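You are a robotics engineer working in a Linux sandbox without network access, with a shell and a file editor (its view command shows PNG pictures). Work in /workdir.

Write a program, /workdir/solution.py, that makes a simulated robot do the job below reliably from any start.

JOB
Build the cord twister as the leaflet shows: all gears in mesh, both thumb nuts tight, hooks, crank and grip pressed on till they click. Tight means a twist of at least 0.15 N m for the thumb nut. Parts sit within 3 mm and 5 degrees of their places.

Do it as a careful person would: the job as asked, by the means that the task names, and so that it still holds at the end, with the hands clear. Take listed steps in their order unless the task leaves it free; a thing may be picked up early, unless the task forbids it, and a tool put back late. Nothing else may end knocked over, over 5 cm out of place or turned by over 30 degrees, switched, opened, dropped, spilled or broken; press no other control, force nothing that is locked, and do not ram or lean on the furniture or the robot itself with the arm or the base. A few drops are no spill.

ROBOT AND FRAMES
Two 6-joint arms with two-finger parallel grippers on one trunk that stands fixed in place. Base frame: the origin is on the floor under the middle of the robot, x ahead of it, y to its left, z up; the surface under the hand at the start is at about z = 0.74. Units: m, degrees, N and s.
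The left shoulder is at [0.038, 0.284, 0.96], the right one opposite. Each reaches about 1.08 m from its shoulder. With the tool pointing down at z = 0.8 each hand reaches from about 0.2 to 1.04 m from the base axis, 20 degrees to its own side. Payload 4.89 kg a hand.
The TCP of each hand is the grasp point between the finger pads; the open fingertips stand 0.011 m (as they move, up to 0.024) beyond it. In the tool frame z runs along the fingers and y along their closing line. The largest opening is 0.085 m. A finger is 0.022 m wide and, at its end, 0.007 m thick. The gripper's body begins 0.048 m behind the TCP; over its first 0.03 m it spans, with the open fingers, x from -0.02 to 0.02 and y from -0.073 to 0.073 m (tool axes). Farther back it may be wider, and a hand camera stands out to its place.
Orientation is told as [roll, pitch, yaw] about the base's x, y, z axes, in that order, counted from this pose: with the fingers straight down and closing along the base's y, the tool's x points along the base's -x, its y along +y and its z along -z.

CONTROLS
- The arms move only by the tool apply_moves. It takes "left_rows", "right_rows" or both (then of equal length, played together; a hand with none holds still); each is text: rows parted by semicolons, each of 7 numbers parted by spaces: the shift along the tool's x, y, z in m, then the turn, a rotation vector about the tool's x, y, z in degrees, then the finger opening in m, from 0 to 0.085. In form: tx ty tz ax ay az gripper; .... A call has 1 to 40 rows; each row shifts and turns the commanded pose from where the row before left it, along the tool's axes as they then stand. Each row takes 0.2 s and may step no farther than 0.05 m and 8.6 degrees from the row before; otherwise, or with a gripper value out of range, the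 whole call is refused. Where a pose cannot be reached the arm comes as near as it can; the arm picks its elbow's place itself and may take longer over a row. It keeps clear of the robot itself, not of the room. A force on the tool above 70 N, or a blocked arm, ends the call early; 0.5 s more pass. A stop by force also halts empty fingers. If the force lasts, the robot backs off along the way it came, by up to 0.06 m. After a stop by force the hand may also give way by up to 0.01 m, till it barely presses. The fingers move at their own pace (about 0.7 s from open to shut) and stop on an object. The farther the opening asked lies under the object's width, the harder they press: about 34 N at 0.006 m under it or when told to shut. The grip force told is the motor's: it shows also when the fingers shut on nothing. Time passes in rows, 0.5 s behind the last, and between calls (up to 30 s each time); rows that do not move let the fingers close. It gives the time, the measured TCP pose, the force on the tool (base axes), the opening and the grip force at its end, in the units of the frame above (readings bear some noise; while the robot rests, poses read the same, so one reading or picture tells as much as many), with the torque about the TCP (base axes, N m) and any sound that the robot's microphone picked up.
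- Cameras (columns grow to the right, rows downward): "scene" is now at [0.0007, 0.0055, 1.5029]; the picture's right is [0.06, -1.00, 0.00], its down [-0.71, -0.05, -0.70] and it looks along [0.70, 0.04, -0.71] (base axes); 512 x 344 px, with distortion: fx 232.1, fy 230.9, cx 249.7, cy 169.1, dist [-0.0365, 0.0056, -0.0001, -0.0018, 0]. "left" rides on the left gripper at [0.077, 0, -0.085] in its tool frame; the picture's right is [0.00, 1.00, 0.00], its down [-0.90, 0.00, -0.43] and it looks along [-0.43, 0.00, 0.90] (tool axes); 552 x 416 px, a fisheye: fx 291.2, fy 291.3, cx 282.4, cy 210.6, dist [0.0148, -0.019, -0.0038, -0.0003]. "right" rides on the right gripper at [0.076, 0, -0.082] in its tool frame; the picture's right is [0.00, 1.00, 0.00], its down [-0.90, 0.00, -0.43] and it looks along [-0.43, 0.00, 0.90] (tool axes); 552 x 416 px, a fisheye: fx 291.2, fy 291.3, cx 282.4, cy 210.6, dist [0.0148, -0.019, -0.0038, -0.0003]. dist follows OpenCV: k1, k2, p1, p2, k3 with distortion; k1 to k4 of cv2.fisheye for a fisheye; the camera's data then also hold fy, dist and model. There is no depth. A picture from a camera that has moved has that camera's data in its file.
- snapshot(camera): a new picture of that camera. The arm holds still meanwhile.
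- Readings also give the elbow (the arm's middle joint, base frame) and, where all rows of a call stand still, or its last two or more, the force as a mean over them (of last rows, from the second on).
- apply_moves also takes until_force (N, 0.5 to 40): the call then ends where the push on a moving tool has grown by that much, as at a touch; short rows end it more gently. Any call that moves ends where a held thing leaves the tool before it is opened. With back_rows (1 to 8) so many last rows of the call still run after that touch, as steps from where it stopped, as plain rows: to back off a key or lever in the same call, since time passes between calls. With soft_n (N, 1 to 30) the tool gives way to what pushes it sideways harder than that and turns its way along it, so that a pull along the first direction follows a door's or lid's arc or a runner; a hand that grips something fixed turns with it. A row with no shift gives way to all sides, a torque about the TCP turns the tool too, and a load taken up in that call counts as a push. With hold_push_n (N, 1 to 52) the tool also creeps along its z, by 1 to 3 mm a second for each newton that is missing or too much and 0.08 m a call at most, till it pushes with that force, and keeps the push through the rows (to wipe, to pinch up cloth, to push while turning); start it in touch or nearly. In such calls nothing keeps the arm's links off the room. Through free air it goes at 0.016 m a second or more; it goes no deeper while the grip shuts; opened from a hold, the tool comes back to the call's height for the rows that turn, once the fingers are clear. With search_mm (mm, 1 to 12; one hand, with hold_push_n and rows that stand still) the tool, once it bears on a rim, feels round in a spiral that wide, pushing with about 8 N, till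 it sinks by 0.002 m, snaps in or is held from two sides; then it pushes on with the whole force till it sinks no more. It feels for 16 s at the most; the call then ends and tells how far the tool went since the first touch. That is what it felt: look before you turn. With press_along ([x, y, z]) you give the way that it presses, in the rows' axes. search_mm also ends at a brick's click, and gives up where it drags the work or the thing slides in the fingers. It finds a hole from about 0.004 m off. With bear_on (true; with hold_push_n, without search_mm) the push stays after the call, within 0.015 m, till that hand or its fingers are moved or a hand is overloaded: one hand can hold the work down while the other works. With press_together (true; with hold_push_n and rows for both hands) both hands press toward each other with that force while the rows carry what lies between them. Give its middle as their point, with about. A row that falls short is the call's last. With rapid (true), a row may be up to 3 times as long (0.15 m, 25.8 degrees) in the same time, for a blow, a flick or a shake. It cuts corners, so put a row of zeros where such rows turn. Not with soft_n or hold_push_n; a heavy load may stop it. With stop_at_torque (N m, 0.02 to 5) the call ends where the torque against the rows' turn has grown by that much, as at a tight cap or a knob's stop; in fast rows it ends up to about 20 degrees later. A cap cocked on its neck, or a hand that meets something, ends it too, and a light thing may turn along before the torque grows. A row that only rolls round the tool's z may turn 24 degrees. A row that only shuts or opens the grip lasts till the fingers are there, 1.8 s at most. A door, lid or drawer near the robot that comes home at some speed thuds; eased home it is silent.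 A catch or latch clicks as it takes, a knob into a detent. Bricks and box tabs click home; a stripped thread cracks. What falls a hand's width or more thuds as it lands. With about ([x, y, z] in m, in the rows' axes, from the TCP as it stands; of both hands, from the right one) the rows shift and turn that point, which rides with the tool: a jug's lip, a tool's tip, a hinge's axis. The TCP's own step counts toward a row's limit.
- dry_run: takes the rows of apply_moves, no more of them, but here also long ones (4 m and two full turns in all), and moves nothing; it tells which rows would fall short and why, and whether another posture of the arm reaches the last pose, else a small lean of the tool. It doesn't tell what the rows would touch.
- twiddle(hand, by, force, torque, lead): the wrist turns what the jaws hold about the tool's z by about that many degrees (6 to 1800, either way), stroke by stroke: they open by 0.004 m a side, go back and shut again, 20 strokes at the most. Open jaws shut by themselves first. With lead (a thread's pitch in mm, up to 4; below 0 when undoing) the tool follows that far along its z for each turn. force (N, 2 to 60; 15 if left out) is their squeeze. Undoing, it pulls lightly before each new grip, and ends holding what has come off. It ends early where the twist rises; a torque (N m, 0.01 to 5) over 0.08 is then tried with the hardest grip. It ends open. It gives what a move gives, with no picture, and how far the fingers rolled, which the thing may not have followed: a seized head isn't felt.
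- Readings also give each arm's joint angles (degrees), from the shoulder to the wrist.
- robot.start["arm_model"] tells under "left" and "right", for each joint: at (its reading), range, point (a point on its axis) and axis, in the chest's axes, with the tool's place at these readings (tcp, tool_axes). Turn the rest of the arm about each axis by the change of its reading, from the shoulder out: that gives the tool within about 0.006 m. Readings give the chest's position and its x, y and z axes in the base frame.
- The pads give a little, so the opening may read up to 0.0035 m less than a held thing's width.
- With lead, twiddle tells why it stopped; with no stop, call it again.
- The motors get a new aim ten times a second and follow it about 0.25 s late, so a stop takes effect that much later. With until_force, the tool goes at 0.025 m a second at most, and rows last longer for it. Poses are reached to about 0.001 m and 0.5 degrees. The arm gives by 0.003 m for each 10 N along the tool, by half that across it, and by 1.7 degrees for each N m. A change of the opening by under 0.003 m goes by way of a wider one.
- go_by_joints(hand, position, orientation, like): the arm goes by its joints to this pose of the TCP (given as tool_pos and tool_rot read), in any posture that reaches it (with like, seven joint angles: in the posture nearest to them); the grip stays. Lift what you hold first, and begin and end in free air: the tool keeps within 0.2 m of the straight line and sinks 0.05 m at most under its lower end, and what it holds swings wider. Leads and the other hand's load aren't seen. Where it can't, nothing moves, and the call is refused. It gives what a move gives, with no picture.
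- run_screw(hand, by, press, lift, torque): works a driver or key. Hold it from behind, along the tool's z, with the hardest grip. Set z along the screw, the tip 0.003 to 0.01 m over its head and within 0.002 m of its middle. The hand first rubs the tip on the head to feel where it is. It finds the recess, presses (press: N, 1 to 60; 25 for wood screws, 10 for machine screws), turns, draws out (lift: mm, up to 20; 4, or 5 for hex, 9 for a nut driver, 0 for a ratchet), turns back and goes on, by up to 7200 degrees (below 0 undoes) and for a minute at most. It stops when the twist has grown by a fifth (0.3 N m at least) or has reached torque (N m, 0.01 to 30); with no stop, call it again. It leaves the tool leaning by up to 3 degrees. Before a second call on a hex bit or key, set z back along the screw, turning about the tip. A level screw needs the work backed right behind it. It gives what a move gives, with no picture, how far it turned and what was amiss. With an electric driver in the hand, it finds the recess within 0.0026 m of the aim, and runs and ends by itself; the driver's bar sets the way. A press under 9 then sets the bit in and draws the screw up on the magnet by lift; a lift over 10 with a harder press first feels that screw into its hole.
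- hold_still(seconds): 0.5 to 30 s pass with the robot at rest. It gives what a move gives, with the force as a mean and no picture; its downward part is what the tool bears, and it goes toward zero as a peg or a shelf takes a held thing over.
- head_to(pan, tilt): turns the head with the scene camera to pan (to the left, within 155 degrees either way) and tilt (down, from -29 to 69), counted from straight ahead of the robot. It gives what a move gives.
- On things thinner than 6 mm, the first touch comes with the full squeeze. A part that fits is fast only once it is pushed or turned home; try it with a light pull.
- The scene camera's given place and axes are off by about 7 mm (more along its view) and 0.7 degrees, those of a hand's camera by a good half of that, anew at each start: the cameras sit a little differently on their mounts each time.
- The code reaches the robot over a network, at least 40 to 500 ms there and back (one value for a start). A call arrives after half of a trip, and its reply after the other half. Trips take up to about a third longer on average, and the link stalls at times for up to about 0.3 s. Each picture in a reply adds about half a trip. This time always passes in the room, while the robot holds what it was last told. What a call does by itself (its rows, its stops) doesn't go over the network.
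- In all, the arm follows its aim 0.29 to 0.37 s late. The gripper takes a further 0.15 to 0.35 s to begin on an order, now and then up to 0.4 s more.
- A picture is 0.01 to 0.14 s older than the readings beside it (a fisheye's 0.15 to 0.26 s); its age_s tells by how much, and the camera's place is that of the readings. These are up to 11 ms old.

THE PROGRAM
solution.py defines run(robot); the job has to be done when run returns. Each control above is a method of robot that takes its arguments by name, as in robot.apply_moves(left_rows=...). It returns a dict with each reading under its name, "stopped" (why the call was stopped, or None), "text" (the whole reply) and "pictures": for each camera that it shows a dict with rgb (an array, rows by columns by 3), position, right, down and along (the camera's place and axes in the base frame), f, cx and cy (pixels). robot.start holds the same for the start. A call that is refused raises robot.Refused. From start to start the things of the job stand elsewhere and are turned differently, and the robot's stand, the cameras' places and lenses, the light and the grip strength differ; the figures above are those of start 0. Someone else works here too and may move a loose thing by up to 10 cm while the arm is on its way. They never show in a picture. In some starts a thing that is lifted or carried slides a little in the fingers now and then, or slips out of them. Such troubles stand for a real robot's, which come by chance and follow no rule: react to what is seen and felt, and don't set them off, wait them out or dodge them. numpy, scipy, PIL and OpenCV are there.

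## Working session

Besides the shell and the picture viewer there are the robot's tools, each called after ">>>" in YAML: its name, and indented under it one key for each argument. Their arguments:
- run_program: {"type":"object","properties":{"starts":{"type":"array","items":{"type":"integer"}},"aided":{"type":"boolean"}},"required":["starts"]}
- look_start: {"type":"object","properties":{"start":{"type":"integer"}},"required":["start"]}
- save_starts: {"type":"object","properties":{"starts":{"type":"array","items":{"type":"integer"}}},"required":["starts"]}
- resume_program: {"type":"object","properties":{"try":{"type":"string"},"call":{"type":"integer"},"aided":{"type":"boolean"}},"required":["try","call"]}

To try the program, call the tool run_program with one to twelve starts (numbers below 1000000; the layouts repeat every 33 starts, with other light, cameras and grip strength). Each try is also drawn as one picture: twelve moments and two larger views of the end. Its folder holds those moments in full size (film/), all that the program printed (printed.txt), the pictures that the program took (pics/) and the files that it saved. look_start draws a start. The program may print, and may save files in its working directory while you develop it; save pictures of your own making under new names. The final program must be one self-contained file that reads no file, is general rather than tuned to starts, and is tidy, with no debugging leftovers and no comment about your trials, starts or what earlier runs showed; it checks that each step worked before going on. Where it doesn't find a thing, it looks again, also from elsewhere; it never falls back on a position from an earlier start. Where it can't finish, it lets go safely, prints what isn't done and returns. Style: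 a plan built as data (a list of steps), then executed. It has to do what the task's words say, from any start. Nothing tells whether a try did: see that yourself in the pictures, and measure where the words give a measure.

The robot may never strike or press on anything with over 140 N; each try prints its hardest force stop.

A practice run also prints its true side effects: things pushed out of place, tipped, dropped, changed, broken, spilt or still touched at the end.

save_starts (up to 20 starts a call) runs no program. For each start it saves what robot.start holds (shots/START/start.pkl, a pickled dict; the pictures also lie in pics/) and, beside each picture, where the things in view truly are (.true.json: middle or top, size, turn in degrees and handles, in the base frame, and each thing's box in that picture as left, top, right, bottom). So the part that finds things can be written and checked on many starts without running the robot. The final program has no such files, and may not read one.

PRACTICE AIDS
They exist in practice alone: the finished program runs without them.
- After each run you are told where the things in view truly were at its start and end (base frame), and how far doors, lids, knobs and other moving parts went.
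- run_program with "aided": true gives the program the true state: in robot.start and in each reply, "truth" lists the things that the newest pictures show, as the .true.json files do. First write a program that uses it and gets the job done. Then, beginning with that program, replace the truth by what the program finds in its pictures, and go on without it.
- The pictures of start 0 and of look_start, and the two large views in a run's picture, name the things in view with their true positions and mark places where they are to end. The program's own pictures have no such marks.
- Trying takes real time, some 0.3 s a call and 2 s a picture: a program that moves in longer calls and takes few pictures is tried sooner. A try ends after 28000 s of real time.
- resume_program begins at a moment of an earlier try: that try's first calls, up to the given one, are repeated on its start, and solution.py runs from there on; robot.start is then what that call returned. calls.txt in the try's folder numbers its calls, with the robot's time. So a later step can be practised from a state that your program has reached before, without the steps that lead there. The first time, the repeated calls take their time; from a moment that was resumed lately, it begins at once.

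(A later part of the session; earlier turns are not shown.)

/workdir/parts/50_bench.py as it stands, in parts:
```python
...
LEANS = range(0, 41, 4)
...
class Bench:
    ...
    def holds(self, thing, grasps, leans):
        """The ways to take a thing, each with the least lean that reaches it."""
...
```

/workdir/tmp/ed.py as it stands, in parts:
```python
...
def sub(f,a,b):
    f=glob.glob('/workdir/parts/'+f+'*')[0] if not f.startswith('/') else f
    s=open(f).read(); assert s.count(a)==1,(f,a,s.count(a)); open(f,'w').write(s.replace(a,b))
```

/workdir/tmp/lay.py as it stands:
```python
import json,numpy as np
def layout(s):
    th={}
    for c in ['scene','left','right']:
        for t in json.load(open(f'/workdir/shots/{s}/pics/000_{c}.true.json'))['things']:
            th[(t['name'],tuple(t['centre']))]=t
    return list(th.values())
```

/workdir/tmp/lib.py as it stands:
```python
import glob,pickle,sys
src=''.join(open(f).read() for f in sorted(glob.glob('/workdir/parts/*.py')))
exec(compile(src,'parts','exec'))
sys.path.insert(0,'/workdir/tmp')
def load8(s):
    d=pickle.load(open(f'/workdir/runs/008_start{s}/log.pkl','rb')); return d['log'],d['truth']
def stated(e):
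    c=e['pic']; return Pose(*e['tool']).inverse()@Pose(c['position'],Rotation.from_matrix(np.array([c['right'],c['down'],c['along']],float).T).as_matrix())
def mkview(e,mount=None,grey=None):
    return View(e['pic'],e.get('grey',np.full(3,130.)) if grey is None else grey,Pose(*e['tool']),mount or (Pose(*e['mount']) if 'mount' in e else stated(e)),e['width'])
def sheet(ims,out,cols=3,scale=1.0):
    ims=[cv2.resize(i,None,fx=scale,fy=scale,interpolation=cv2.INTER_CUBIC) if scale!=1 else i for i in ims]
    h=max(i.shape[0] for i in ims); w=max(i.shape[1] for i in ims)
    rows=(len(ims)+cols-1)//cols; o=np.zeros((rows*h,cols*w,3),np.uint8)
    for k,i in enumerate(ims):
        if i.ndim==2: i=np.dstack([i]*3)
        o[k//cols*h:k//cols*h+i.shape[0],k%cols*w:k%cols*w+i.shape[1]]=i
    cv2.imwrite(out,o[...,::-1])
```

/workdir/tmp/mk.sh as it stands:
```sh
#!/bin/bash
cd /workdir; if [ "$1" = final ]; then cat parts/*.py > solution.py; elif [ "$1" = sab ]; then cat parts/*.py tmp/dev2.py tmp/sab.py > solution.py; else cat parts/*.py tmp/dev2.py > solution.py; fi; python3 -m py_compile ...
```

```bash
cd /workdir; cat parts/20_camera.py parts/30_fit.py
```

```text
# ------------------------------------------------------------------ pictures

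TINTS = {
    "yellow": lambda r, g, b, total: 2.5 * (np.minimum(r, g) - b) / total,
    "red": lambda r, g, b, total: 2.0 * (r - np.maximum(g, b)) / total,
    "blue": lambda r, g, b, total: 2.5 * (b - r) / total,
    "green": lambda r, g, b, total: 3.0 * (g - np.maximum(r, b)) / total,
    "wood": lambda r, g, b, total: 4.5 * (r - b) / total,
    "any": lambda r, g, b, total: np.log(np.dstack([r, g, b]) + 0.08),
    "dark": lambda r, g, b, total: -np.log(np.maximum(np.maximum(r, g), b) + 0.08),
    "white": lambda r, g, b, total: 1.6 * np.log(0.5 * (g + b) + 0.08),
    "pale": lambda r, g, b, total: 1.6 * np.log(0.5 * (r + g) + 0.08) + 2.0 * (r - b) / total,
}


def tint_of(rgb, name):
    """How much each pixel looks like the named material."""
    r, g, b = cv2.split(cv2.GaussianBlur(np.maximum(rgb, 0), (0, 0), 0.6))
    return TINTS[name](r, g, b, r + g + b + 0.25)


def fall(inside, outside):
    """How much a tint falls from inside to outside. For the tint of any material, every change counts."""
    change = inside - outside
    return change if change.ndim == 2 else np.linalg.norm(change, axis=2) - 0.04


class View:
    """A picture of a hand camera, with the table's grey as 1. `mount` is the camera's pose on the tool."""

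    def __init__(self, picture, grey, tool, mount, width):
        self.rgb = (picture["rgb"] / grey).astype(np.float32)
        self.tints = {}
        self.focus = np.array([picture["f"], picture["fy"]])
        self.centre = np.array([picture["cx"], picture["cy"]])
        self.dist = np.array(picture["dist"], float)
        self.tool, self.width = tool, width
        self.remount(mount)

    def remount(self, mount):
        self.mount, self.eye, self.open = mount, self.tool @ mount, None

    def shows(self, pixels, behind=()):
        """Which pixels lie in the picture, clear of the gripper and of the solids named."""
        if self.open is None:
            rows, columns = np.indices(self.rgb.shape[:2])
            inside = np.hypot(columns - self.centre[0], rows - self.centre[1]) < 1.0 * self.focus[0]
            self.open = np.pad(inside[4:-4, 4:-4], 4).astype(np.uint8)
            self.blank(self.open, [self.tool(solid) for solid in gripper_solids(self.width)])
        mask = self.blank(self.open.copy(), behind) if len(behind) else self.open
        k = np.clip(np.round(pixels), 0, np.array(mask.shape[::-1]) - 1).astype(int)
        return mask[k[..., 1], k[..., 0]] > 0

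    def blank(self, mask, solids):
        for solid in solids:
            between = (solid[:, None] + solid[None]).reshape(-1, 3) / 2 if len(solid) <= 16 else solid
            hull = cv2.convexHull(np.round(self.project(between)).astype(np.int32))
            cv2.fillConvexPoly(mask, hull, 0)
            cv2.polylines(mask, [hull], True, 0, 4)
        return mask

    def without(self, solids):
        """A copy in which these solids are painted out."""
        view = copy.copy(self)
        kept = self.blank(np.ones(self.rgb.shape[:2], np.uint8), solids)
        view.rgb, view.tints = np.where(kept[..., None], self.rgb, np.float32(1)), {}
        view.open = kept * self.shows(np.indices(kept.shape[::-1]).T)
        return view

    def tint(self, name):
        if name not in self.tints:
            self.tints[name] = tint_of(self.rgb, name)
        return self.tints[name]

    def bulge(self, angle):
        k, a = self.dist, angle * angle
        return 1 + a * (k[0] + a * (k[1] + a * (k[2] + a * k[3])))

    def project(self, points):
        q = (np.asarray(points, float) - self.eye.p) @ self.eye.R
        radius = np.hypot(q[..., 0], q[..., 1]) + 1e-12
        angle = np.minimum(np.arctan2(radius, q[..., 2]), 1.45)
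        return q[..., :2] * (angle * self.bulge(angle) / radius)[..., None] * self.focus + self.centre

    def rays(self, pixels):
        q = (np.asarray(pixels, float) - self.centre) / self.focus
        radius = np.hypot(q[..., 0], q[..., 1]) + 1e-12
        angle = radius
        for _ in range(6):
            angle = radius / self.bulge(angle)
        ray = np.concatenate([q * (np.sin(angle) / radius)[..., None], np.cos(angle)[..., None]], -1)
        return ray @ self.eye.R.T

    def at_height(self, pixels, z):
        ray = self.rays(pixels)
        return self.eye.p + ray * ((z - self.eye.p[2]) / np.minimum(ray[..., 2], -1e-3))[..., None]


def sample(image, pixels):
    pixels = np.asarray(pixels, np.float32)
    return cv2.remap(image, pixels[..., 0], pixels[..., 1], cv2.INTER_CUBIC, borderMode=cv2.BORDER_REPLICATE)


def silhouette(view, solids, pose):
    """Points (in the thing's own axes) on the outline of a union of convex solids, and the outline's normals."""
    spots, hulls = [], []
    for solid in solids:
        pixels = view.project(pose(solid))
        order = cv2.convexHull(pixels.astype(np.float32), clockwise=False, returnPoints=False)[:, 0]
        order = np.append(order, order[0])
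        hull, corners = pixels[order], solid[order]
        sides = np.diff(hull, axis=0)
        length = np.hypot(sides[:, 0], sides[:, 1]) + 1e-9
        run = np.append(0, np.cumsum(length))
        at = np.linspace(0, run[-1], int(np.clip(run[-1] / 1.3, 4, 400)), endpoint=False)
        k = np.searchsorted(run, at, side="right") - 1
        share = ((at - run[k]) / length[k])[:, None]
        spots.append((corners[k] + share * (corners[k + 1] - corners[k]), hull[k] + share * sides[k],
                      np.c_[sides[k, 1], -sides[k, 0]] / length[k, None]))
        hulls.append(hull)
    points, pixels, normals = (np.concatenate(column) for column in zip(*spots))
    corner = np.floor(pixels.min(0)) - 5
    size = ((np.ceil(pixels.max(0)) + 5 - corner) * 3).astype(int)
    cover = np.zeros((size[1], size[0]), np.uint8)
    for hull in hulls:
        cv2.fillConvexPoly(cover, np.round((hull - corner) * 48).astype(np.int32), 1, shift=4)
    free = np.ones(len(points), bool)
    for out in (0.8, 1.6, 2.4):
        k = np.round((pixels + out * normals - corner) * 3).astype(int)
        free &= cover[k[:, 1], k[:, 0]] == 0
    return points[free], normals[free]


def find_edges(view, tint, pixels, normals, reach):
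    """Along each normal, where the tint falls most steeply: the offsets (px) and the drops there."""
    steps = np.arange(-reach - 2, reach + 2.01, 0.25)
    line = pixels[:, None] + normals[:, None] * steps[None, :, None]
    level, colour = sample(view.tint(tint), line), sample(view.rgb, line)
    drop = fall(level[:, :-8], level[:, 8:])
    change = np.linalg.norm(colour[:, 1:-7] - colour[:, 7:-1], axis=2)
    steps, row = steps[4:-4], np.arange(len(pixels))
    k = np.clip(np.argmax(drop * np.exp(-0.5 * (steps / reach) ** 2), 1), 1, len(steps) - 2)
    strength = drop[row, k]
    for _ in range(4):
        k = np.clip(k + (change[row, k + 1] > change[row, k]) - (change[row, k - 1] > change[row, k]), 1, len(steps) - 2)
    before, peak, after = change[row, k - 1], change[row, k], change[row, k + 1]
    bend = np.minimum(before - 2 * peak + after, -1e-6)
    return steps[k] + 0.25 * np.clip(0.5 * (before - after) / bend, -1, 1), strength


# ------------------------------------------------------------------ fitting shapes to pictures

EDGE_DROP = 0.09
ON_TABLE = np.diag([20.0, 20, 0, 0, 0, 20])


def outline(view, kind, pose, behind=()):
    """The visible edge points of a thing: in its own axes, as pixels, and their normals in the picture."""
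    if kind.solids:
        points, normals = silhouette(view, kind.solids, pose)
        pixels = view.project(pose(points))
    else:
        points, outward = kind.edges
        if kind is BASE:
            side_shows = ((pose.inverse()(view.eye.p) - points) * outward).sum(1) > -5 * MM
            keep = (points[:, 2] == 0) | ~side_shows
            points, outward = points[keep], outward[keep]
        pixels = view.project(pose(points))
        along = view.project(pose(points + 0.1 * MM * np.cross(UP, outward))) - pixels
        normals = np.c_[-along[:, 1], along[:, 0]] / (np.linalg.norm(along, axis=1)[:, None] + 1e-12)
    seen = view.shows(pixels, behind)
    return points[seen], pixels[seen], normals[seen]


def base_sides_seen(view, pose, behind=()):
    """How many edge points a view has on the base's short sides, and on its long ones."""
    u = np.abs(outline(view, BASE, pose, behind)[0][:, 0]) / MM
    short = np.isclose(u, 130) | np.isclose(u, 139.6)
    return np.array([short.sum(), (~short).sum()])


def match_edges(view, kind, pose, reach, behind=()):
    """Edge points of the model, the picture's edges next to them, their normals, and which of those are real."""
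    points, pixels, normals = outline(view, kind, pose, behind)
    if not len(points):
        return points, pixels, normals, np.zeros(0, bool)
    offset, drop = find_edges(view, kind.tint, pixels, normals, reach)
    return points, pixels + normals * offset[:, None], normals, drop > EDGE_DROP


def misfits(views, pose, matches):
    """How far (px) the model's edge points lie off the real edges that they were matched with."""
    return np.concatenate([((view.project(pose(points)) - pixels) * normals).sum(1)[real]
                           for view, (points, pixels, normals, real) in zip(views, matches)])


def agreement(view, kind, pose, behind=()):
    """The share of the outline that lies on an edge of the right material."""
    match = match_edges(view, kind, pose, 2, behind)
    if len(match[0]) < 10:
        return 0.0
    return float(np.sum(np.abs(misfits([view], pose, [match])) < 1.0) / len(match[0]))


def robust_steps(residuals, x, scale):
    """Gauss-Newton steps that discount outliers. x counts in units of its expected spread."""
    for _ in range(3):
        r = residuals(x)
        slope = np.array([(residuals(x + 1e-3 * e) - r) / 1e-3 for e in np.eye(len(x))]).T
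        weight = 1 / (1 + (r / scale) ** 2)
        x = x - np.linalg.solve(slope.T @ (slope * weight[:, None]) + np.eye(len(x)), slope.T @ (weight * r) + x)
    return x


def refine(views, kind, guess, freedom, reaches=(3, 2, 2), behind=()):
    """Fits a pose to the edges. The columns of `freedom` are the ways (mm, degrees) in which it may be off."""
    x = np.zeros(freedom.shape[1])
    for reach in reaches:
        matches = [match_edges(view, kind, guess.nudged(freedom @ x), reach, behind) for view in views]
        x = robust_steps(lambda y: misfits(views, guess.nudged(freedom @ y), matches), x, 0.25 * reach)
    pose = guess.nudged(freedom @ x)
    return pose, float(np.mean([agreement(view, kind, pose, behind) for view in views]))


def contrast(view, kind, pose, shifts, behind=(), depth=1.5):
    """For each shift in the picture, how much more the inside of the outline has the thing's tint than the outside."""
    _, pixels, normals = outline(view, kind, pose, behind)
    if len(pixels) < 10:
        return np.full(len(shifts), -1.0)
    stride = len(pixels) // 150 + 1
    at, normals = pixels[None, ::stride] + shifts[:, None], normals[::stride] * depth
    tint = view.tint(kind.tint)
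    return np.clip(fall(sample(tint, at - normals), sample(tint, at + normals)), -0.4, 0.4).mean(1)


def locate(view, kind, guess, radius, turns=None):
    """Finds an upright thing within `radius` of a guess, at the guess's height."""
    if turns is None:
        turns = np.arange(0, kind.period, 4 if kind.period < 360 else 10) if kind.period else [0]
    middle = guess.p + UP * min(kind.height / 2, 8 * MM)
    span = radius * view.focus[0] / np.linalg.norm(middle - view.eye.p)
    grid = np.linspace(-span, span, int(np.clip(span, 2, 20)) * 2 + 1)
    shifts = np.stack(np.meshgrid(grid, grid), -1).reshape(-1, 2)
    poses = [guess.nudged(np.array([0, 0, 0, 0, 0, angle])) for angle in turns]
    scores = np.array([contrast(view, kind, pose, shifts) for pose in poses])
    best, shift = np.unravel_index(np.argmax(scores), scores.shape)
    moved = view.at_height(view.project(middle) + shifts[shift], middle[2]) - middle
    return refine([view], kind, poses[best].shifted(moved), ON_TABLE, (4, 3, 2))


def calibrate(views, base):
    """Fits the camera's mount and the base's pose to pictures taken from several sides."""
    stated = views[0].mount
    spread = np.array([5.0, 5, 8, 0.6, 0.6, 0.6])
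    freedom = np.diag([20.0, 20, 0.3, 0, 0, 10])
    x = np.zeros(12)

    def apply(y):
        mount = stated.nudged(y[:6] * spread)
        for view in views:
            view.remount(mount)
        return base.nudged(freedom @ y[6:])

    for reach in (16, 12, 8, 5, 3, 2, 2):
        pose = apply(x)
        matches = [match_edges(view, BASE, pose, reach) for view in views]
        x = robust_steps(lambda y: misfits(views, apply(y), matches), x, 0.25 * reach)
    pose = apply(x)
    return views[0].mount, Pose((*pose.p[:2], base.p[2]), pose.R), min(agreement(v, BASE, pose) for v in views)
```

```bash
cd /workdir; cat parts/35_survey.py parts/37_fallen.py; cat tmp/dev2.py; cat tmp/sab.py; cat tmp/ed.py
```

```text
# ------------------------------------------------------------------ finding things on the table

CELL = 2 * MM
GRID = np.stack(np.meshgrid(np.arange(0.46, 1.16, CELL), np.arange(-0.82, 0.72, CELL), indexing="ij"), -1)
FOUND = 0.6


@dataclass(eq=False)
class Thing:
    kind: Kind
    pose: Pose

    def shell(self):
        return self.pose(self.kind.shell())

    def top(self):
        return self.shell()[:, 2].max()

    def bulk(self):
        """Convex solids that contain the thing."""
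        return [self.pose(solid) for solid in PLATE_BLOCKS] if self.kind is PLATE else [self.shell()]

    def same_as(self, other):
        return other.kind is self.kind and gap(other.pose.p, self.pose.p) < 4 * MM


def on_plane(places, z):
    return np.concatenate([places, np.full((*places.shape[:-1], 1), z)], -1)


def cells(points):
    """The cells of the grid that points lie in, as an index."""
    k = np.round((np.asarray(points)[..., :2] - GRID[0, 0]) / CELL).astype(int)
    return tuple(np.moveaxis(np.clip(k, 0, np.array(GRID.shape[:2]) - 1), -1, 0))


def table_colour(view):
    middle = GRID[(np.abs(GRID - (0.8, 0)) < (0.18, 0.5)).all(-1)][::7]
    pixels = view.project(on_plane(middle, TABLE))
    return np.median(sample(view.rgb, pixels[None, view.shows(pixels)])[0], 0)


def mosaic(views, z, unseen=1.0):
    """The pictures laid on a level plane, the nearer ones counting more."""
    points, colour, total = on_plane(GRID, z), unseen * 1e-9, 1e-9
    for view in views:
        pixels = view.project(points)
        weight = view.shows(pixels) / np.linalg.norm(points - view.eye.p, axis=2) ** 6
        colour, total = colour + sample(view.rgb, pixels) * weight[..., None], total + weight
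    return (colour / total[..., None]).astype(np.float32)


def rim_contrast(tint, points, normals, depth):
    """For each cell, how much the tint falls across an outline centred there."""
    half = int(np.abs(points[:, :2]).max() / CELL + depth / CELL) + 2
    kernel = np.zeros((2 * half + 1,) * 2, np.float32)
    for sign in (1, -1):
        k = np.round((points - sign * depth * normals)[:, :2] / CELL).astype(int) + half
        np.add.at(kernel, (k[:, 0], k[:, 1]), sign / len(points))
    return cv2.filter2D(tint, -1, kernel)


def nearest_views(views, point, count=3):
    showing = [view for view in views if view.shows(view.project(point))]
    return sorted(showing, key=lambda view: np.linalg.norm(view.eye.p - point))[:count]


def footprint(points, margin):
    """The cells within a margin of the points' hull."""
    hull = cv2.convexHull(np.stack(cells(points)[::-1], -1).astype(np.int32))
    outside = cv2.fillConvexPoly(np.ones(GRID.shape[:2], np.uint8), hull, 0)
    return cv2.distanceTransform(outside, cv2.DIST_L2, 5) * CELL <= margin


def depth_in(area):
    """How far each cell lies inside an area (or, below zero, outside it)."""
    inside, outside = (cv2.distanceTransform(side.astype(np.uint8), cv2.DIST_L2, 5) for side in (area, ~area))
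    return (inside - outside) * CELL


def find_large(views, kind, heights, allowed):
    """The pose of the base or the plate, at whichever of the heights fits best, and how well it fits."""
    top = kind.edges[0][:, 2].max()
    fits = []
    for z in heights:
        tint = np.clip(cv2.GaussianBlur(tint_of(mosaic(views, z + top), kind.tint), (0, 0), 1.2), 0, 0.6)
        yaws = np.arange(0, 180 if kind is BASE else 360, 3)
        peaks = [cv2.minMaxLoc(rim_contrast(tint, *(Pose.flat(0, 0, 0, yaw)(e) for e in kind.edges), 4 * MM),
                               allowed.astype(np.uint8)) for yaw in yaws]
        best = int(np.argmax([peak[1] for peak in peaks]))
        guess = Pose.flat(*GRID[peaks[best][3][::-1]], z, yaws[best])
        fits += [refine([view], kind, guess, ON_TABLE, (6, 4, 3, 2)) for view in nearest_views(views, guess.p)]
    return max(fits, key=lambda fit: fit[1], default=(None, 0.0))


def facing_pins(views, base):
    """The base's pose, turned by half a turn if its pins stand the other way round."""
    def roughness(pose):
        ring = drum((1, 6), (3, 6), (5, 6))
        patches = np.array([pose(ring + (u * MM, v * MM, 0)) for u, v in (IDLER_PIN, *HOOK_PINS[2:])])
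        return sum((sample(view.tint("white"), view.project(patches)).std(1)
                    * view.shows(view.project(patches)).all(1)).sum() for view in views)

    return max(base, base @ Pose.flat(0, 0, 0, 180), key=roughness)


def confirm(views, kind, guess):
    """Fits an upright part near a guess. Its quality is how well the nearest views agree with it."""
    near = nearest_views(views, guess.p + UP * 8 * MM)
    if not near:
        return guess, 0.0
    looks = kind.on_table or kind
    pose, quality = locate(near[0], looks, guess, 16 * MM if kind is CRANK else 6 * MM)
    if quality < 0.4:
        return pose, quality
    others = [refine([view], looks, pose, np.diag([0.5, 0.5, 0, 0, 0, 2]), (2,))[1] for view in near[1:]]
    return pose, float(np.mean([quality] + sorted(others)[-1:]))


def find_small(views, wanted, z, allowed):
    """Upright small parts at height z, in the allowed cells. `wanted` tells how many of each kind there can be."""
    picture, fits = mosaic(views, z + 8 * MM), []
    for kind, count in wanted.items():
        radius = 9 * MM if kind is CRANK else min(kind.radius, 0.75 * kind.radius + 2.5 * MM)
        tint = cv2.GaussianBlur(tint_of(picture, (kind.on_table or kind).tint), (0, 0), 0.8)
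        score = rim_contrast(tint, *edge_table(round_edge((0, 0), radius / MM, 0, 1)), 4 * MM)
        score[~allowed] = 0
        for _ in range(count + 6):
            _, peak, _, cell = cv2.minMaxLoc(score)
            if peak < 0.1:
                break
            cv2.circle(score, cell, int(2 * radius / CELL), 0.0, -1)
            fits.append((kind, *confirm(views, kind, Pose.flat(*GRID[cell[::-1]], z))))
    things = []
    for kind, pose, quality in sorted(fits, key=lambda fit: -fit[2]):
        apart = all(gap(pose.p, thing.pose.p) > 15 * MM for thing in things)
        if quality > FOUND and apart and sum(thing.kind is kind for thing in things) < wanted[kind]:
            things.append(Thing(kind, pose))
    return things


def table_top(views):
    """The cells that belong to the table: the largest grey patch with all that it encloses."""
    picture = cv2.GaussianBlur(mosaic(views, TABLE, unseen=0.0), (0, 0), 1.5)
    level = picture.mean(2)
    grey = (level > 0.55) & (level < 1.35) & (np.ptp(picture, axis=2) < 0.1 * level)
    grey = cv2.morphologyEx(grey.astype(np.uint8), cv2.MORPH_OPEN, np.ones((7, 7), np.uint8))
    rim = max(cv2.findContours(grey, cv2.RETR_EXTERNAL, cv2.CHAIN_APPROX_SIMPLE)[0], key=cv2.contourArea)
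    top = np.pad(cv2.fillPoly(np.zeros_like(grey), [rim], 1), 40)
    return cv2.morphologyEx(top, cv2.MORPH_CLOSE, np.ones((35, 35), np.uint8))[40:-40, 40:-40] > 0




# ------------------------------------------------------------------ finding a part that has fallen

ANY_WAY = np.diag([10.0, 10, 10, 15, 15, 15])
UPRIGHT = np.diag([10.0, 10, 10, 0, 0, 15])
FALL_HEIGHTS = TABLE + np.array([0, 16, 30, 46]) * MM


def likely_places(views, kind, odds):
    """The places that look most like a part of this kind, however it lies and whatever it lies on."""
    if kind is PLATE:
        pose, _ = find_large(views, PLATE, FALL_HEIGHTS, odds > 0)
        return [pose] if pose else []
    rim = edge_table(round_edge((0, 0), np.clip(kind.radius / MM, 9, 13) * (1 + 0.5 * (0 < kind.period < 360)), 0, 1))
    tints = [tint_of(mosaic(views, z + 7 * MM), (kind.on_table or kind).tint) for z in FALL_HEIGHTS]
    scores = np.array([rim_contrast(cv2.GaussianBlur(tint, (0, 0), 1.5), *rim, 7 * MM) for tint in tints]) * odds
    places = []
    while len(places) < 4 and scores.max() > 0:
        level, *cell = np.unravel_index(np.argmax(scores), scores.shape)
        places.append(Pose((*GRID[tuple(cell)], FALL_HEIGHTS[level])))
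        scores[:, np.linalg.norm(GRID - GRID[tuple(cell)], axis=2) < 0.03] = 0
    return places


def blob_middle(views, kind, near):
    """The point in space where all views show a patch of the part's tint."""
    across, heights = np.arange(-16, 17, 2) * MM, TABLE + np.arange(4, 64, 2) * MM
    points = np.stack(np.meshgrid(near[0] + across, near[1] + across, heights), -1).reshape(len(across), -1, 3)
    score = 0
    for view in views:
        tint = view.tint((kind.on_table or kind).tint)
        size = 0.6 * min(kind.radius, 0.02) * view.focus[0] / np.linalg.norm(view.eye.p - near)
        patch = cv2.GaussianBlur(tint, (0, 0), size) - cv2.GaussianBlur(tint, (0, 0), 2 * size)
        score += np.sqrt(np.maximum(sample(patch, view.project(points)), 0))
    return points.reshape(-1, 3)[np.argmax(score)]


def best_guesses(views, kind, middle, tilts, count):
    """The poses round a middle point whose outlines fit the views best."""
    spins = np.arange(0, kind.period, 10 if kind.period < 360 else 20) if kind.period else [0]
    turns = [turn((0, 0, way)) @ turn((0, tilt, 0)) @ turn((0, 0, spin)) for tilt in tilts for spin in spins
             for way in np.linspace(0, 360, 1 + int(20 * math.sin(math.radians(tilt))), endpoint=False)]
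    shifts = np.stack(np.meshgrid(*[np.arange(-6, 7, 1.5)] * 2), -1).reshape(-1, 2)
    return sorted((Pose(middle - R @ kind.middle, R) for R in turns),
                  key=lambda pose: -sum(contrast(view, kind, pose, shifts, depth=2.0).max() for view in views))[:count]


def right_way_round(views, kind, pose):
    """Signs (0 to 0.15) that the part's ends are not mixed up: a hook's wire on top, or else the bore below."""
    shades = lambda view, *profile: sample(view.tint("dark"), view.project(pose(drum(*profile))).reshape(len(profile), -1, 2))
    if kind is HOOK:
        return min(0.15, np.median([shades(view, (1, 22), (3, 24), (6, 27), (6, 31), (2, 35)).std() for view in views]))
    facing = [view for view in views if pose.R[:, 2] @ (pose.p - view.eye.p) > 0.25 * np.linalg.norm(pose.p - view.eye.p)]
    bores = [shades(view, (1.5, 0)).mean() - shades(view, (5, 0)).mean() for view in facing]
    return 0.0 if kind.tint == "dark" else np.clip(max(bores, default=0) / 2, 0, 0.15)


def can_rest(kind, pose, level):
    """Whether a part stays in this pose on a level surface."""
    shell = pose(kind.shell())
    lowest = shell[:, 2].min()
    feet = cv2.convexHull((shell[shell[:, 2] < lowest + 1.5 * MM, :2] / MM).astype(np.float32))
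    return abs(lowest - level) < 2 * MM and cv2.pointPolygonTest(feet, tuple(pose(kind.middle)[:2] / MM), True) > -2


def pose_in_space(views, kind, near, floor):
    """Fits a part that lies in any way near a place and above a level, from views all round it.
    Returns its pose and the quality."""
    quality_of = lambda fit: fit[1]
    if kind is PLATE:
        guesses = [near.raised(z) @ Pose.flat(0, 0, 0, yaw) for z in (-0.01, 0, 0.01) for yaw in (0, 180)]
        return max((refine(views, kind, guess, ANY_WAY, (16, 12, 8, 5, 3, 2, 2)) for guess in guesses), key=quality_of)
    middle = blob_middle(views, kind, near.p)
    on_sheet = [locate(view, kind, near.at_level(TABLE + SHEET_HEIGHT), 16 * MM)[0] for view in views] if kind is HOOK else []
    fits = [refine(views, kind, guess, UPRIGHT, (4, 3, 2)) for guess in on_sheet]
    flip = Pose((0, 0, np.ptp(kind.solids[0][:, 2]) + 2 * kind.solids[0][:, 2].min()), turn((180, 0, 0)))
    for looks, tilts, count, freedom in ((kind.on_table or kind, [0], 2, UPRIGHT), (kind, range(0, 181, 18), 8, ANY_WAY)):
        guesses = best_guesses(views, looks, middle, tilts, count)
        fit = max((refine(views, looks, guess, freedom, (8, 6, 4, 3, 2)) for guess in guesses), key=quality_of)
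        fits += [fit, refine(views, kind, fit[0] @ flip, freedom, (4, 3, 2))]

    def likelihood(fit):
        pose, quality = fit
        resting = any(can_rest(kind, pose, z) for z in (TABLE, TABLE + SHEET_HEIGHT))
        level = not 0.1 < pose.tilt < 179.9
        sunk = pose(kind.shell())[:, 2].min() < floor - 3 * MM
        return quality + 0.1 * resting - 0.2 * sunk + right_way_round(views, kind, pose) + 0.07 * level

    pose, quality = max(fits, key=likelihood)
    return pose @ flip if kind is SPACER and pose.tilt > 90 else pose, quality




# ---- dev harness
import pickle, traceback
np.set_printoptions(precision=1,suppress=True,linewidth=200)
LOG=open('log.txt','w',buffering=1)
def mm(v): return np.round(np.array(v)*1000,1)
class Spy:
    def __init__(s,r): s.r=r; s.start=r.start; s.Refused=r.Refused; s.n=0; s.t=0; s.truth=None; s.f=open('texts.txt','w',buffering=1)
    def __getattr__(s,name):
        f=getattr(s.r,name)
        def call(**k):
            s.n+=1
            try: rep=f(**k)
            except s.Refused as e:
                say('REFUSED',name,str(e)[:200]); raise
            s.t=rep.get('time_s',s.t)
            if name!='snapshot':
                left='left_rows' in k or k.get('hand')=='left'
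                s.f.write('#%d %s %s\n%s\n\n'%(s.n,name,{a:(b if not a.endswith('rows') else b.count(';')+1) for a,b in k.items() if a!='like'},'\n'.join(l for l in rep['text'].split('\n') if not any(w in l for w in ('joint','elbow','chest','head pan')) and not l.startswith('right_' if left else 'left_'))))
                h='left' if left else 'right'
                odd=[l[:110] for l in rep['text'].split('\n') if l and not l.startswith(('left','right','time','chest','head pan','truth')) and 'changed by as much' not in l]
                if odd: say('   >',odd,np.array(rep[h+'_force']),mm(rep[h+'_width']))
            else: s.pic=rep['pictures'][k['camera']]; s.truth=rep.get('truth')
            return rep
        return call
SPY=None; BLD=None
def say(*a): print('%4d %4.0f'%(SPY.n,SPY.t),*a,file=LOG)
def pk(p): return None if p is None else (p.p,p.R)
_look=Arm.look
def look(self):
    v=_look(self); b=BLD; import sys
    e=dict(tag=next(n for n in (sys._getframe(k).f_code.co_name for k in (1,2,3,4)) if n not in ('look_from','look_round','g')),hand=self.hand,pic=self.robot.pic,tool=pk(self.tool),aim=pk(self.aim),width=self.width,mount=pk(self.mount),grey=self.grey,truth=self.robot.truth,call=self.robot.n,
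           base=b.bench.base and pk(b.bench.base.pose),load=b.load and (b.load.thing.kind.name,pk(b.load.as_taken),pk(b.load.in_hand)),fitted={PLAN.index(k):pk(p) for k,p in b.bench.fitted.items()},step=len(b.done),loose=[(t.kind.name,pk(t.pose)) for t in b.bench.loose])
    pickle.dump(e,open('v%03d.pkl'%self.robot.n,'wb'))
    return v
Arm.look=look
import sys
_refine=refine
def refine(view,kind,guess,*a,**k):
    pose,q=_refine(view,kind,guess,*a,**k); who=sys._getframe(1).f_code.co_name
    if who in ('see_base','fit','see_on_pin'):
        d=(pose.p-guess.p)@(view[0].tool.R if who=='fit' else np.eye(3))
        say('   ',{'fit':'inhand'}.get(who,who),kind.name,mm(d),'yaw %.1f tilt %.1f q %.2f'%(wrap(pose.yaw-guess.yaw),pose.tilt,q))
    return pose,q
_locate=locate
def locate(view,kind,guess,*a,**k):
    pose,q=_locate(view,kind,guess,*a,**k)
    if sys._getframe(1).f_code.co_name=='sight': say('    sight',kind.name,mm(pose.p-guess.p),'q %.2f'%q)
    return pose,q
_calibrate=calibrate
def calibrate(*a):
    r=_calibrate(*a); say('cal',mm(r[0].p),mm(r[1].p),'%.1f q %.2f'%(r[1].yaw,r[2])); return r
def wrapm(name,before=None,after=None):
    f=getattr(Builder,name)
    def g(self,*a,**k):
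        if before: say(*before(self,*a))
        try: r=f(self,*a,**k)
        except Trouble as t:
            if not getattr(t,'said',0): say('TROUBLE',t); t.said=1
            raise
        if after: say(*after(self,r,*a))
        return r
    setattr(Builder,name,g)
wrapm('fit',lambda b,s:('STEP',PLAN.index(s),s.kind.name))
wrapm('survey',None,lambda b,r:('SURVEY',len(b.bench.loose),[(t.kind.name[-5:],int(t.pose.p[0]*1000),int(t.pose.p[1]*1000)) for t in b.bench.loose]))
wrapm('take',lambda b,h:(' take',h.arm.hand,h.thing.kind.name,mm(h.thing.pose.p),'twist %.0f lean %d merit %.1f'%(h.arm.twist(h.tool()),h.lean,h.merit)),lambda b,r,h:('    held',mm(h.in_hand.p),mm(h.arm.width),h.arm.reply[h.arm.hand+'_grasp_force']))
wrapm('let_go',None,lambda b,r:(' let go',mm(r.p),'lean %.0f twist %.0f'%(180-b.busy.tool.tilt,b.busy.twist(b.busy.tool))))
wrapm('lower',None,lambda b,r,s,g:(' lower',r,mm(b.busy.tool.p-g.p),'twist %.0f'%b.busy.twist(g)))
wrapm('looks_seated',None,lambda b,r,*a:(' seated',r))
wrapm('press',lambda b,f:('    press',f))
_pis=pose_in_space
def pose_in_space(views,kind,near,floor):
    pose,q=_pis(views,kind,near,floor); mid=pose((0,0,kind.height/2)) if kind is not CRANK else pose((.0106,0,.01))
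    t=min((t for t in SPY.truth or [] if t['name']==kind.name),key=lambda t:gap(t['centre'],mid),default=None)
    say('  INSPECT',kind.name,mm(near.p),'-> q %.2f tilt %.0f z %.0f'%(q,pose.tilt,pose(kind.shell())[:,2].min()*1000-740),t and ('TRUE tilt',t['tilt'],'err',mm(mid-t['centre'])))
    return pose,q
_run=run
def run(robot):
    global SPY
    SPY=Spy(robot); init=Builder.__init__
    def init2(self,r):
        global BLD
        init(self,r); BLD=self
    Builder.__init__=init2
    try: _run(SPY)
    except Exception:
        say(traceback.format_exc()); print(traceback.format_exc()[-400:])
    say('END')

# ---- saboteur
SAB_P=0.45
_getattr=Spy.__getattr__
SAB={'rng':None,'seen':set()}
def sab_getattr(s,name):
    call=_getattr(s,name)
    if name!='apply_moves': return call
    def moves(**k):
        b=BLD
        if SAB['rng'] is None: SAB['rng']=np.random.default_rng(int(abs(s.start['left_tool_pos'][0])*1e4)+SAB_SEED)
        rng=SAB['rng']; key=next(iter(k)); rows=k[key].split(';')
        if b and b.load and not b.load.turning and b.load.thing.kind is not BASE and len(k)==1 and len(rows)>8 and len(b.done) not in SAB['seen'] and len(b.done)<17:
            SAB['seen'].add(len(b.done))
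            if rng.random()<SAB_ODDS.get(b.load.thing.kind.name,SAB_P):
                n=int(rng.integers(4,len(rows)-1)); w=b.load.grasp.width+.012
                rows=rows[:n]+[' '.join(r.split()[:6]+['%.4f'%w]) for r in rows[n:n+3]]
                say('SABOTAGE',b.load.thing.kind.name,'row',n)
                call(**{key:';'.join(rows+['0 0 0 0 0 0 %.4f'%w]*2)})
                rep=call(**{key:'0 0 0 0 0 0 0;0 0 0 0 0 0 0'}); rep['stopped']='the held thing left the tool'
                return rep
        return call(**k)
    return moves
Spy.__getattr__=sab_getattr
SAB_SEED=0
SAB_ODDS={'idler gear':.3,'hook gear':.3,'large gear':.5,'spacer':.3,'cross plate':.8,'thumb nut':.7,'cord hook':.6,'crank':.8,'crank grip':.8}
import glob
def sub(f,a,b):
    f=glob.glob('/workdir/parts/'+f+'*')[0] if not f.startswith('/') else f
    s=open(f).read(); assert s.count(a)==1,(f,a,s.count(a)); open(f,'w').write(s.replace(a,b))
```

```bash
cd /workdir/tmp; python3 - <<'E'
from ed import sub
sub('50',"for hold in self.holds(thing, thing.kind.grasps, [0]):\n                hold.merit -= 0.1","for hold in self.holds(thing, thing.kind.grasps, LEANS):\n                hold.merit -= 0.1")
E
./mk.sh; cd /workdir/tmp; export OMP_NUM_THREADS=1; (EV="[mover(BASE),slipper(HOOK,0)]" python3 mock.py 6 > m6.txt 2>&1 &) ; EV="[mover(BASE),slipper(HOOK,0)]" python3 mock.py 3 > m3.txt 2>&1; sleep 20; tail -n 20 m6.txt m3.txt; cat mock.py | head -120
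```

```text
1878 solution.py
==> m6.txt <==
idler gear: the base is not where it was
The cord twister is built.
== 6: on 17 picks 24 shots 107 calls 466 sim 1248 base moved [-0.01  -0.018] cpu 75 []

==> m3.txt <==
idler gear: the base is not where it was
The cord twister is built.
== 3: on 17 picks 23 shots 106 calls 455 sim 1224 base moved [-0.03  -0.039] cpu 73 []
# a kinematic stand-in with drawn pictures, to shake out logic errors
exec(open('/workdir/tmp/lib.py').read())
from lay import layout
import copy,time,io,contextlib
np.set_printoptions(precision=3,suppress=True,linewidth=200)
KINDS={k.name:k for k in (IDLER,HOOK_GEAR,LARGE_GEAR,SPACER,NUT,HOOK,CRANK,GRIP,PLATE)}
COL={IDLER:(170,30,35),HOOK_GEAR:(200,160,25),LARGE_GEAR:(30,70,160),SPACER:(30,30,32),NUT:(38,38,40),HOOK:(150,150,150),CRANK:(35,120,55),GRIP:(170,30,35),PLATE:(200,180,135)}
class Refused(Exception): pass
class Mock:
    Refused=Refused
    def __init__(s,n,events=()):
        s.rng=np.random.default_rng(n); st=pickle.load(open(f'/workdir/shots/{n}/start.pkl','rb')); s.start=st; s.t=0; s.calls=0; s.notes=[]; s.events=list(events); s.n=n
        s.things=[]; s.on={}; s.turns={}
        for t in layout(n):
            p=Pose.flat(*t['centre'][:2],TABLE,t['yaw'])
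            if t['name']=='twister base': s.base=Thing(BASE,p.raised(SHEET_HEIGHT))
            elif t['name']=='cross plate': s.things.append(Thing(PLATE,p.raised(.016))); s.rest=Thing(PLATE_REST,p)
            else: s.things.append(Thing(KINDS[t['name']],p))
        for k in KINDS.values():
            while sum(t.kind is k for t in s.things)<sum(x.kind is k for x in PLAN):
                p=Pose.flat(s.rng.uniform(.6,1.0),s.rng.uniform(-.55,.05),TABLE,s.rng.uniform(0,360))
                if s.free(p.p,.05): s.things.append(Thing(k,p))
        s.front=min(.575,min(t.pose.p[0] for t in s.things)-.01)
        s.geo={h:Arm(s,h) for h in ('left','right')}
        s.cmd={h:a.tool for h,a in s.geo.items()}; s.tool=dict(s.cmd); s.w={h:.085 for h in s.geo}; s.held={h:None for h in s.geo}
        s.mount={h:a.mount.nudged(s.rng.normal(0,1,6)*(2,2,4,.3,.3,.3)) for h,a in s.geo.items()}
        s.rays={}; s.minclear=(1,None); s.picks=0; s.shots=0
        for h in s.geo: st['pictures'][h]['rgb']=s.render(h)
    def free(s,p,m,skip=None):
        return not footprint(s.base.shell(),m)[cells(p)] and all(np.linalg.norm(t.shell()[:,:2]-p[:2],axis=1).min()>m for t in s.things+[s.rest] if t is not skip)
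    def render(s,h):
        pic=s.start['pictures'][h]; big=dict(pic); big.update(rgb=np.zeros((2,2,3)),f=pic['f']*2,fy=pic['fy']*2,cx=pic['cx']*2+.5,cy=pic['cy']*2+.5)
        v=View(big,1,s.tool[h],s.mount[h],s.w[h]); H,W=pic['rgb'].shape[:2]; im=np.full((2*H,2*W,3),(175,160,140),np.uint8)
        def poly(corners,c):
            pts=np.vstack([np.linspace(a,b,40) for a,b in zip(corners,np.roll(corners,-1,0))]); cv2.fillPoly(im,[np.round(v.project(pts)*16).astype(np.int32)],c,shift=4)
        def solid(p,c): cv2.fillConvexPoly(im,cv2.convexHull(np.round(v.project(p)*16).astype(np.int32)),c,shift=4)
        rect=lambda a,b,z,u=0:np.array([(u+a,b,z),(u-a,b,z),(u-a,-b,z),(u+a,-b,z)])*MM
        def box(pose,a,b,z0,z1,c,u=0):
            lo,hi=pose(rect(a,b,z0,u)),pose(rect(a,b,z1,u))
            for k in range(4): poly(np.array([lo[k-1],lo[k],hi[k],hi[k-1]]),c)
            poly(hi,c)
        poly(np.array([(s.front,-.7,TABLE),(1.3,-.7,TABLE),(1.3,.6,TABLE),(s.front,.6,TABLE)]),(126,128,131))
        box(s.rest.pose,95,22,0,16,(170,150,115))
        b=s.base.pose; box(b,139.6,69.7,-21.8,-1.2,(180,140,95)); poly(b(rect(130,62,0)),(140,140,141))
        for pin in PINS+STUDS: solid(b(drum((2.7,0),(2.7,12 if pin in PINS else 31),at=pin)),(95,95,95))
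        held=[x[0] for x in s.held.values() if x]
        for t in sorted(s.things,key=lambda t:(t in held,round(t.pose.p[2],3),-np.linalg.norm(t.pose.p-v.eye.p))):
            if t.kind is PLATE:
                under=im.copy(); box(t.pose,121,15,0,8,COL[PLATE]); box(t.pose,15,52,0,8,COL[PLATE],25)
                for pin in PINS+STUDS: solid(t.pose(drum((8.55 if pin in PINS else 3.45,8),at=pin)),(110,105,95))
            else:
                for x in t.kind.solids: solid(t.pose(x),COL[t.kind])
                if t.kind is HOOK: solid(t.pose(drum((10.5,13.5))),(205,205,205))
        for x in gripper_solids(s.w[h]): solid(s.tool[h](x),(45,43,42))
        im=cv2.GaussianBlur(cv2.resize(im,(W,H),interpolation=cv2.INTER_AREA),(0,0),.6)
        return np.clip(im+s.rng.normal(0,1.5,im.shape),0,255).astype(np.uint8)
    def reply(s,stopped=None,text=''):
        s.calls+=1; s.t+=.8; r=dict(stopped=stopped,text=text,time_s=s.t)
        for h in s.geo:
            r[h+'_tool_pos']=s.tool[h].p.copy(); r[h+'_tool_rot']=Rotation.from_matrix(s.tool[h].R@TOOL_DOWN).as_euler('xyz',degrees=True); r[h+'_width']=s.w[h]; r[h+'_joint angles']=[0]*7; r[h+'_force']=[0,0,0]; r[h+'_grasp_force']=0
        return r
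    def snapshot(s,camera):
        s.shots+=1; r=s.reply(); r['pictures']={camera:dict(s.start['pictures'][camera],rgb=s.render(camera))}; return r
    def seat(s,st): return s.base.pose((*(np.array(st.spot)*MM),st.level*MM)) if st.kind is not GRIP else [t for t in s.things if t.kind is CRANK][0].pose((.025,0,.012))
    def floor(s,t):
        if t.kind is BASE: return t.pose.p[2],None
        for st in PLAN:
            if st.kind is t.kind and st not in s.on and gap(s.seat(st),t.pose.p)<.008:
                z=s.seat(st)[2]
                return (z+(THREAD_START if st.kind is NUT else 0),st) if gap(s.seat(st),t.pose.p)<.0009 else (z+st.entry*MM,None)
        return (TABLE+.016 if t.kind is PLATE and gap(t.pose.p,s.rest.pose.p)<.02 else TABLE),None
    def shift_base(s,new):
        d=new@s.base.pose.inverse(); s.base.pose=new
        for t in s.on.values(): t.pose=d@t.pose
    def put(s,h,pose):
        s.cmd[h]=pose; s.tool[h]=pose; force=0; sound=''
        if s.held[h]:
            t,ih=s.held[h]; p=pose@ih
            if t is s.base: s.shift_base(Pose.flat(*p.p[:2],TABLE+SHEET_HEIGHT,p.yaw))
            else:
                before=t.pose.p[2]; t.pose=p; z,st=s.floor(t); d=z-p.p[2]
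                if 0<d<.006: s.tool[h]=pose.raised(d); t.pose=p.raised(d); force=d*3300
                if st and st.finish=='click' and before-z>.001>=t.pose.p[2]-z: sound='heard: snap'
        own=s.held[h][0] if s.held[h] else None; tool=s.tool[h]
        for t in s.things+[s.base,s.rest]:
            if t is own or gap(t.pose.p,tool.p)>.25: continue
            c=clearance(tool,s.w[h],s.w[h],t.shell())
            inside=gap(t.pose.p,tool((0,0,.024)))<.02 or t.kind in (PLATE,BASE) and c>-.004
            if c<.001 and not inside: s.notes.append(f'call {s.calls}: hand {c*1000:.1f} from {t.kind.name}')
            if own and t is not s.base and t not in s.on.values() and not (own.kind is PLATE and t is s.rest) and not (own is s.base and t in s.on.values()):
                a,b=own.shell()[::3],t.shell()[::3]
                if a[:,2].min()-(.02 if own is s.base else 0)<b[:,2].max() and np.linalg.norm(a[:,None,:2]-b[None,:,:2],axis=2).min()<.004: s.notes.append(f'call {s.calls}: {own.kind.name} hits {t.kind.name}')
        o='left' if h=='right' else 'right'
        if gap(tool.p,s.tool[o].p)<.25: s.notes.append(f'call {s.calls}: hands near {tool.p} {s.tool[o].p}')
        return force,sound
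    def grip(s,h,w):
        if s.held[h]:
            if w>s.w[h]+.001:
                t=s.held[h][0]; s.held[h]=None; s.w[h]=w
                if t is not s.base:
                    z,st=s.floor(t)
                    if t.pose.p[2]-z>.002: s.notes.append(f'{t.kind.name} dropped {t.pose.p[2]-z:.3f}')
                    t.pose=Pose.flat(*t.pose.p[:2],z,t.pose.yaw)
                    if st:
                        s.on[st]=t
                        if st.mate and st.kind.period:
                            m=s.on[st.mate]; ph=bearing(t.pose.p-m.pose.p); na,nb=360/m.kind.period,360/t.kind.period
                            e=wrap(ph+180-(180-na*(ph-m.pose.yaw))/nb-t.pose.yaw,t.kind.period)
                            if abs(e)>3: s.notes.append(f'mesh off {e:.1f}')
                        if st.kind.period==360 and abs(wrap(t.pose.yaw-s.base.pose.yaw))>1: s.notes.append(f'{st.kind.name} yaw off')
            return
        if w<s.w[h]:
            for t in s.things+[s.base]:
                for g in t.kind.grasps:
                    q=s.tool[h].inverse()(t.pose((g.spot[0]*MM,g.spot[1]*MM,t.kind.tip_height)))
                    if abs(q[0])<.011 and abs(q[1])<.006 and abs(q[2]-.024)<.006 and w<g.width<s.w[h] and t not in s.on.values():
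                        s.held[h]=(t,(s.tool[h].inverse()@t.pose).shifted((0,-q[1],0))); s.w[h]=g.width; s.picks+=1; return
        s.w[h]=w
    def happen(s,h):
        for e in list(s.events):
```

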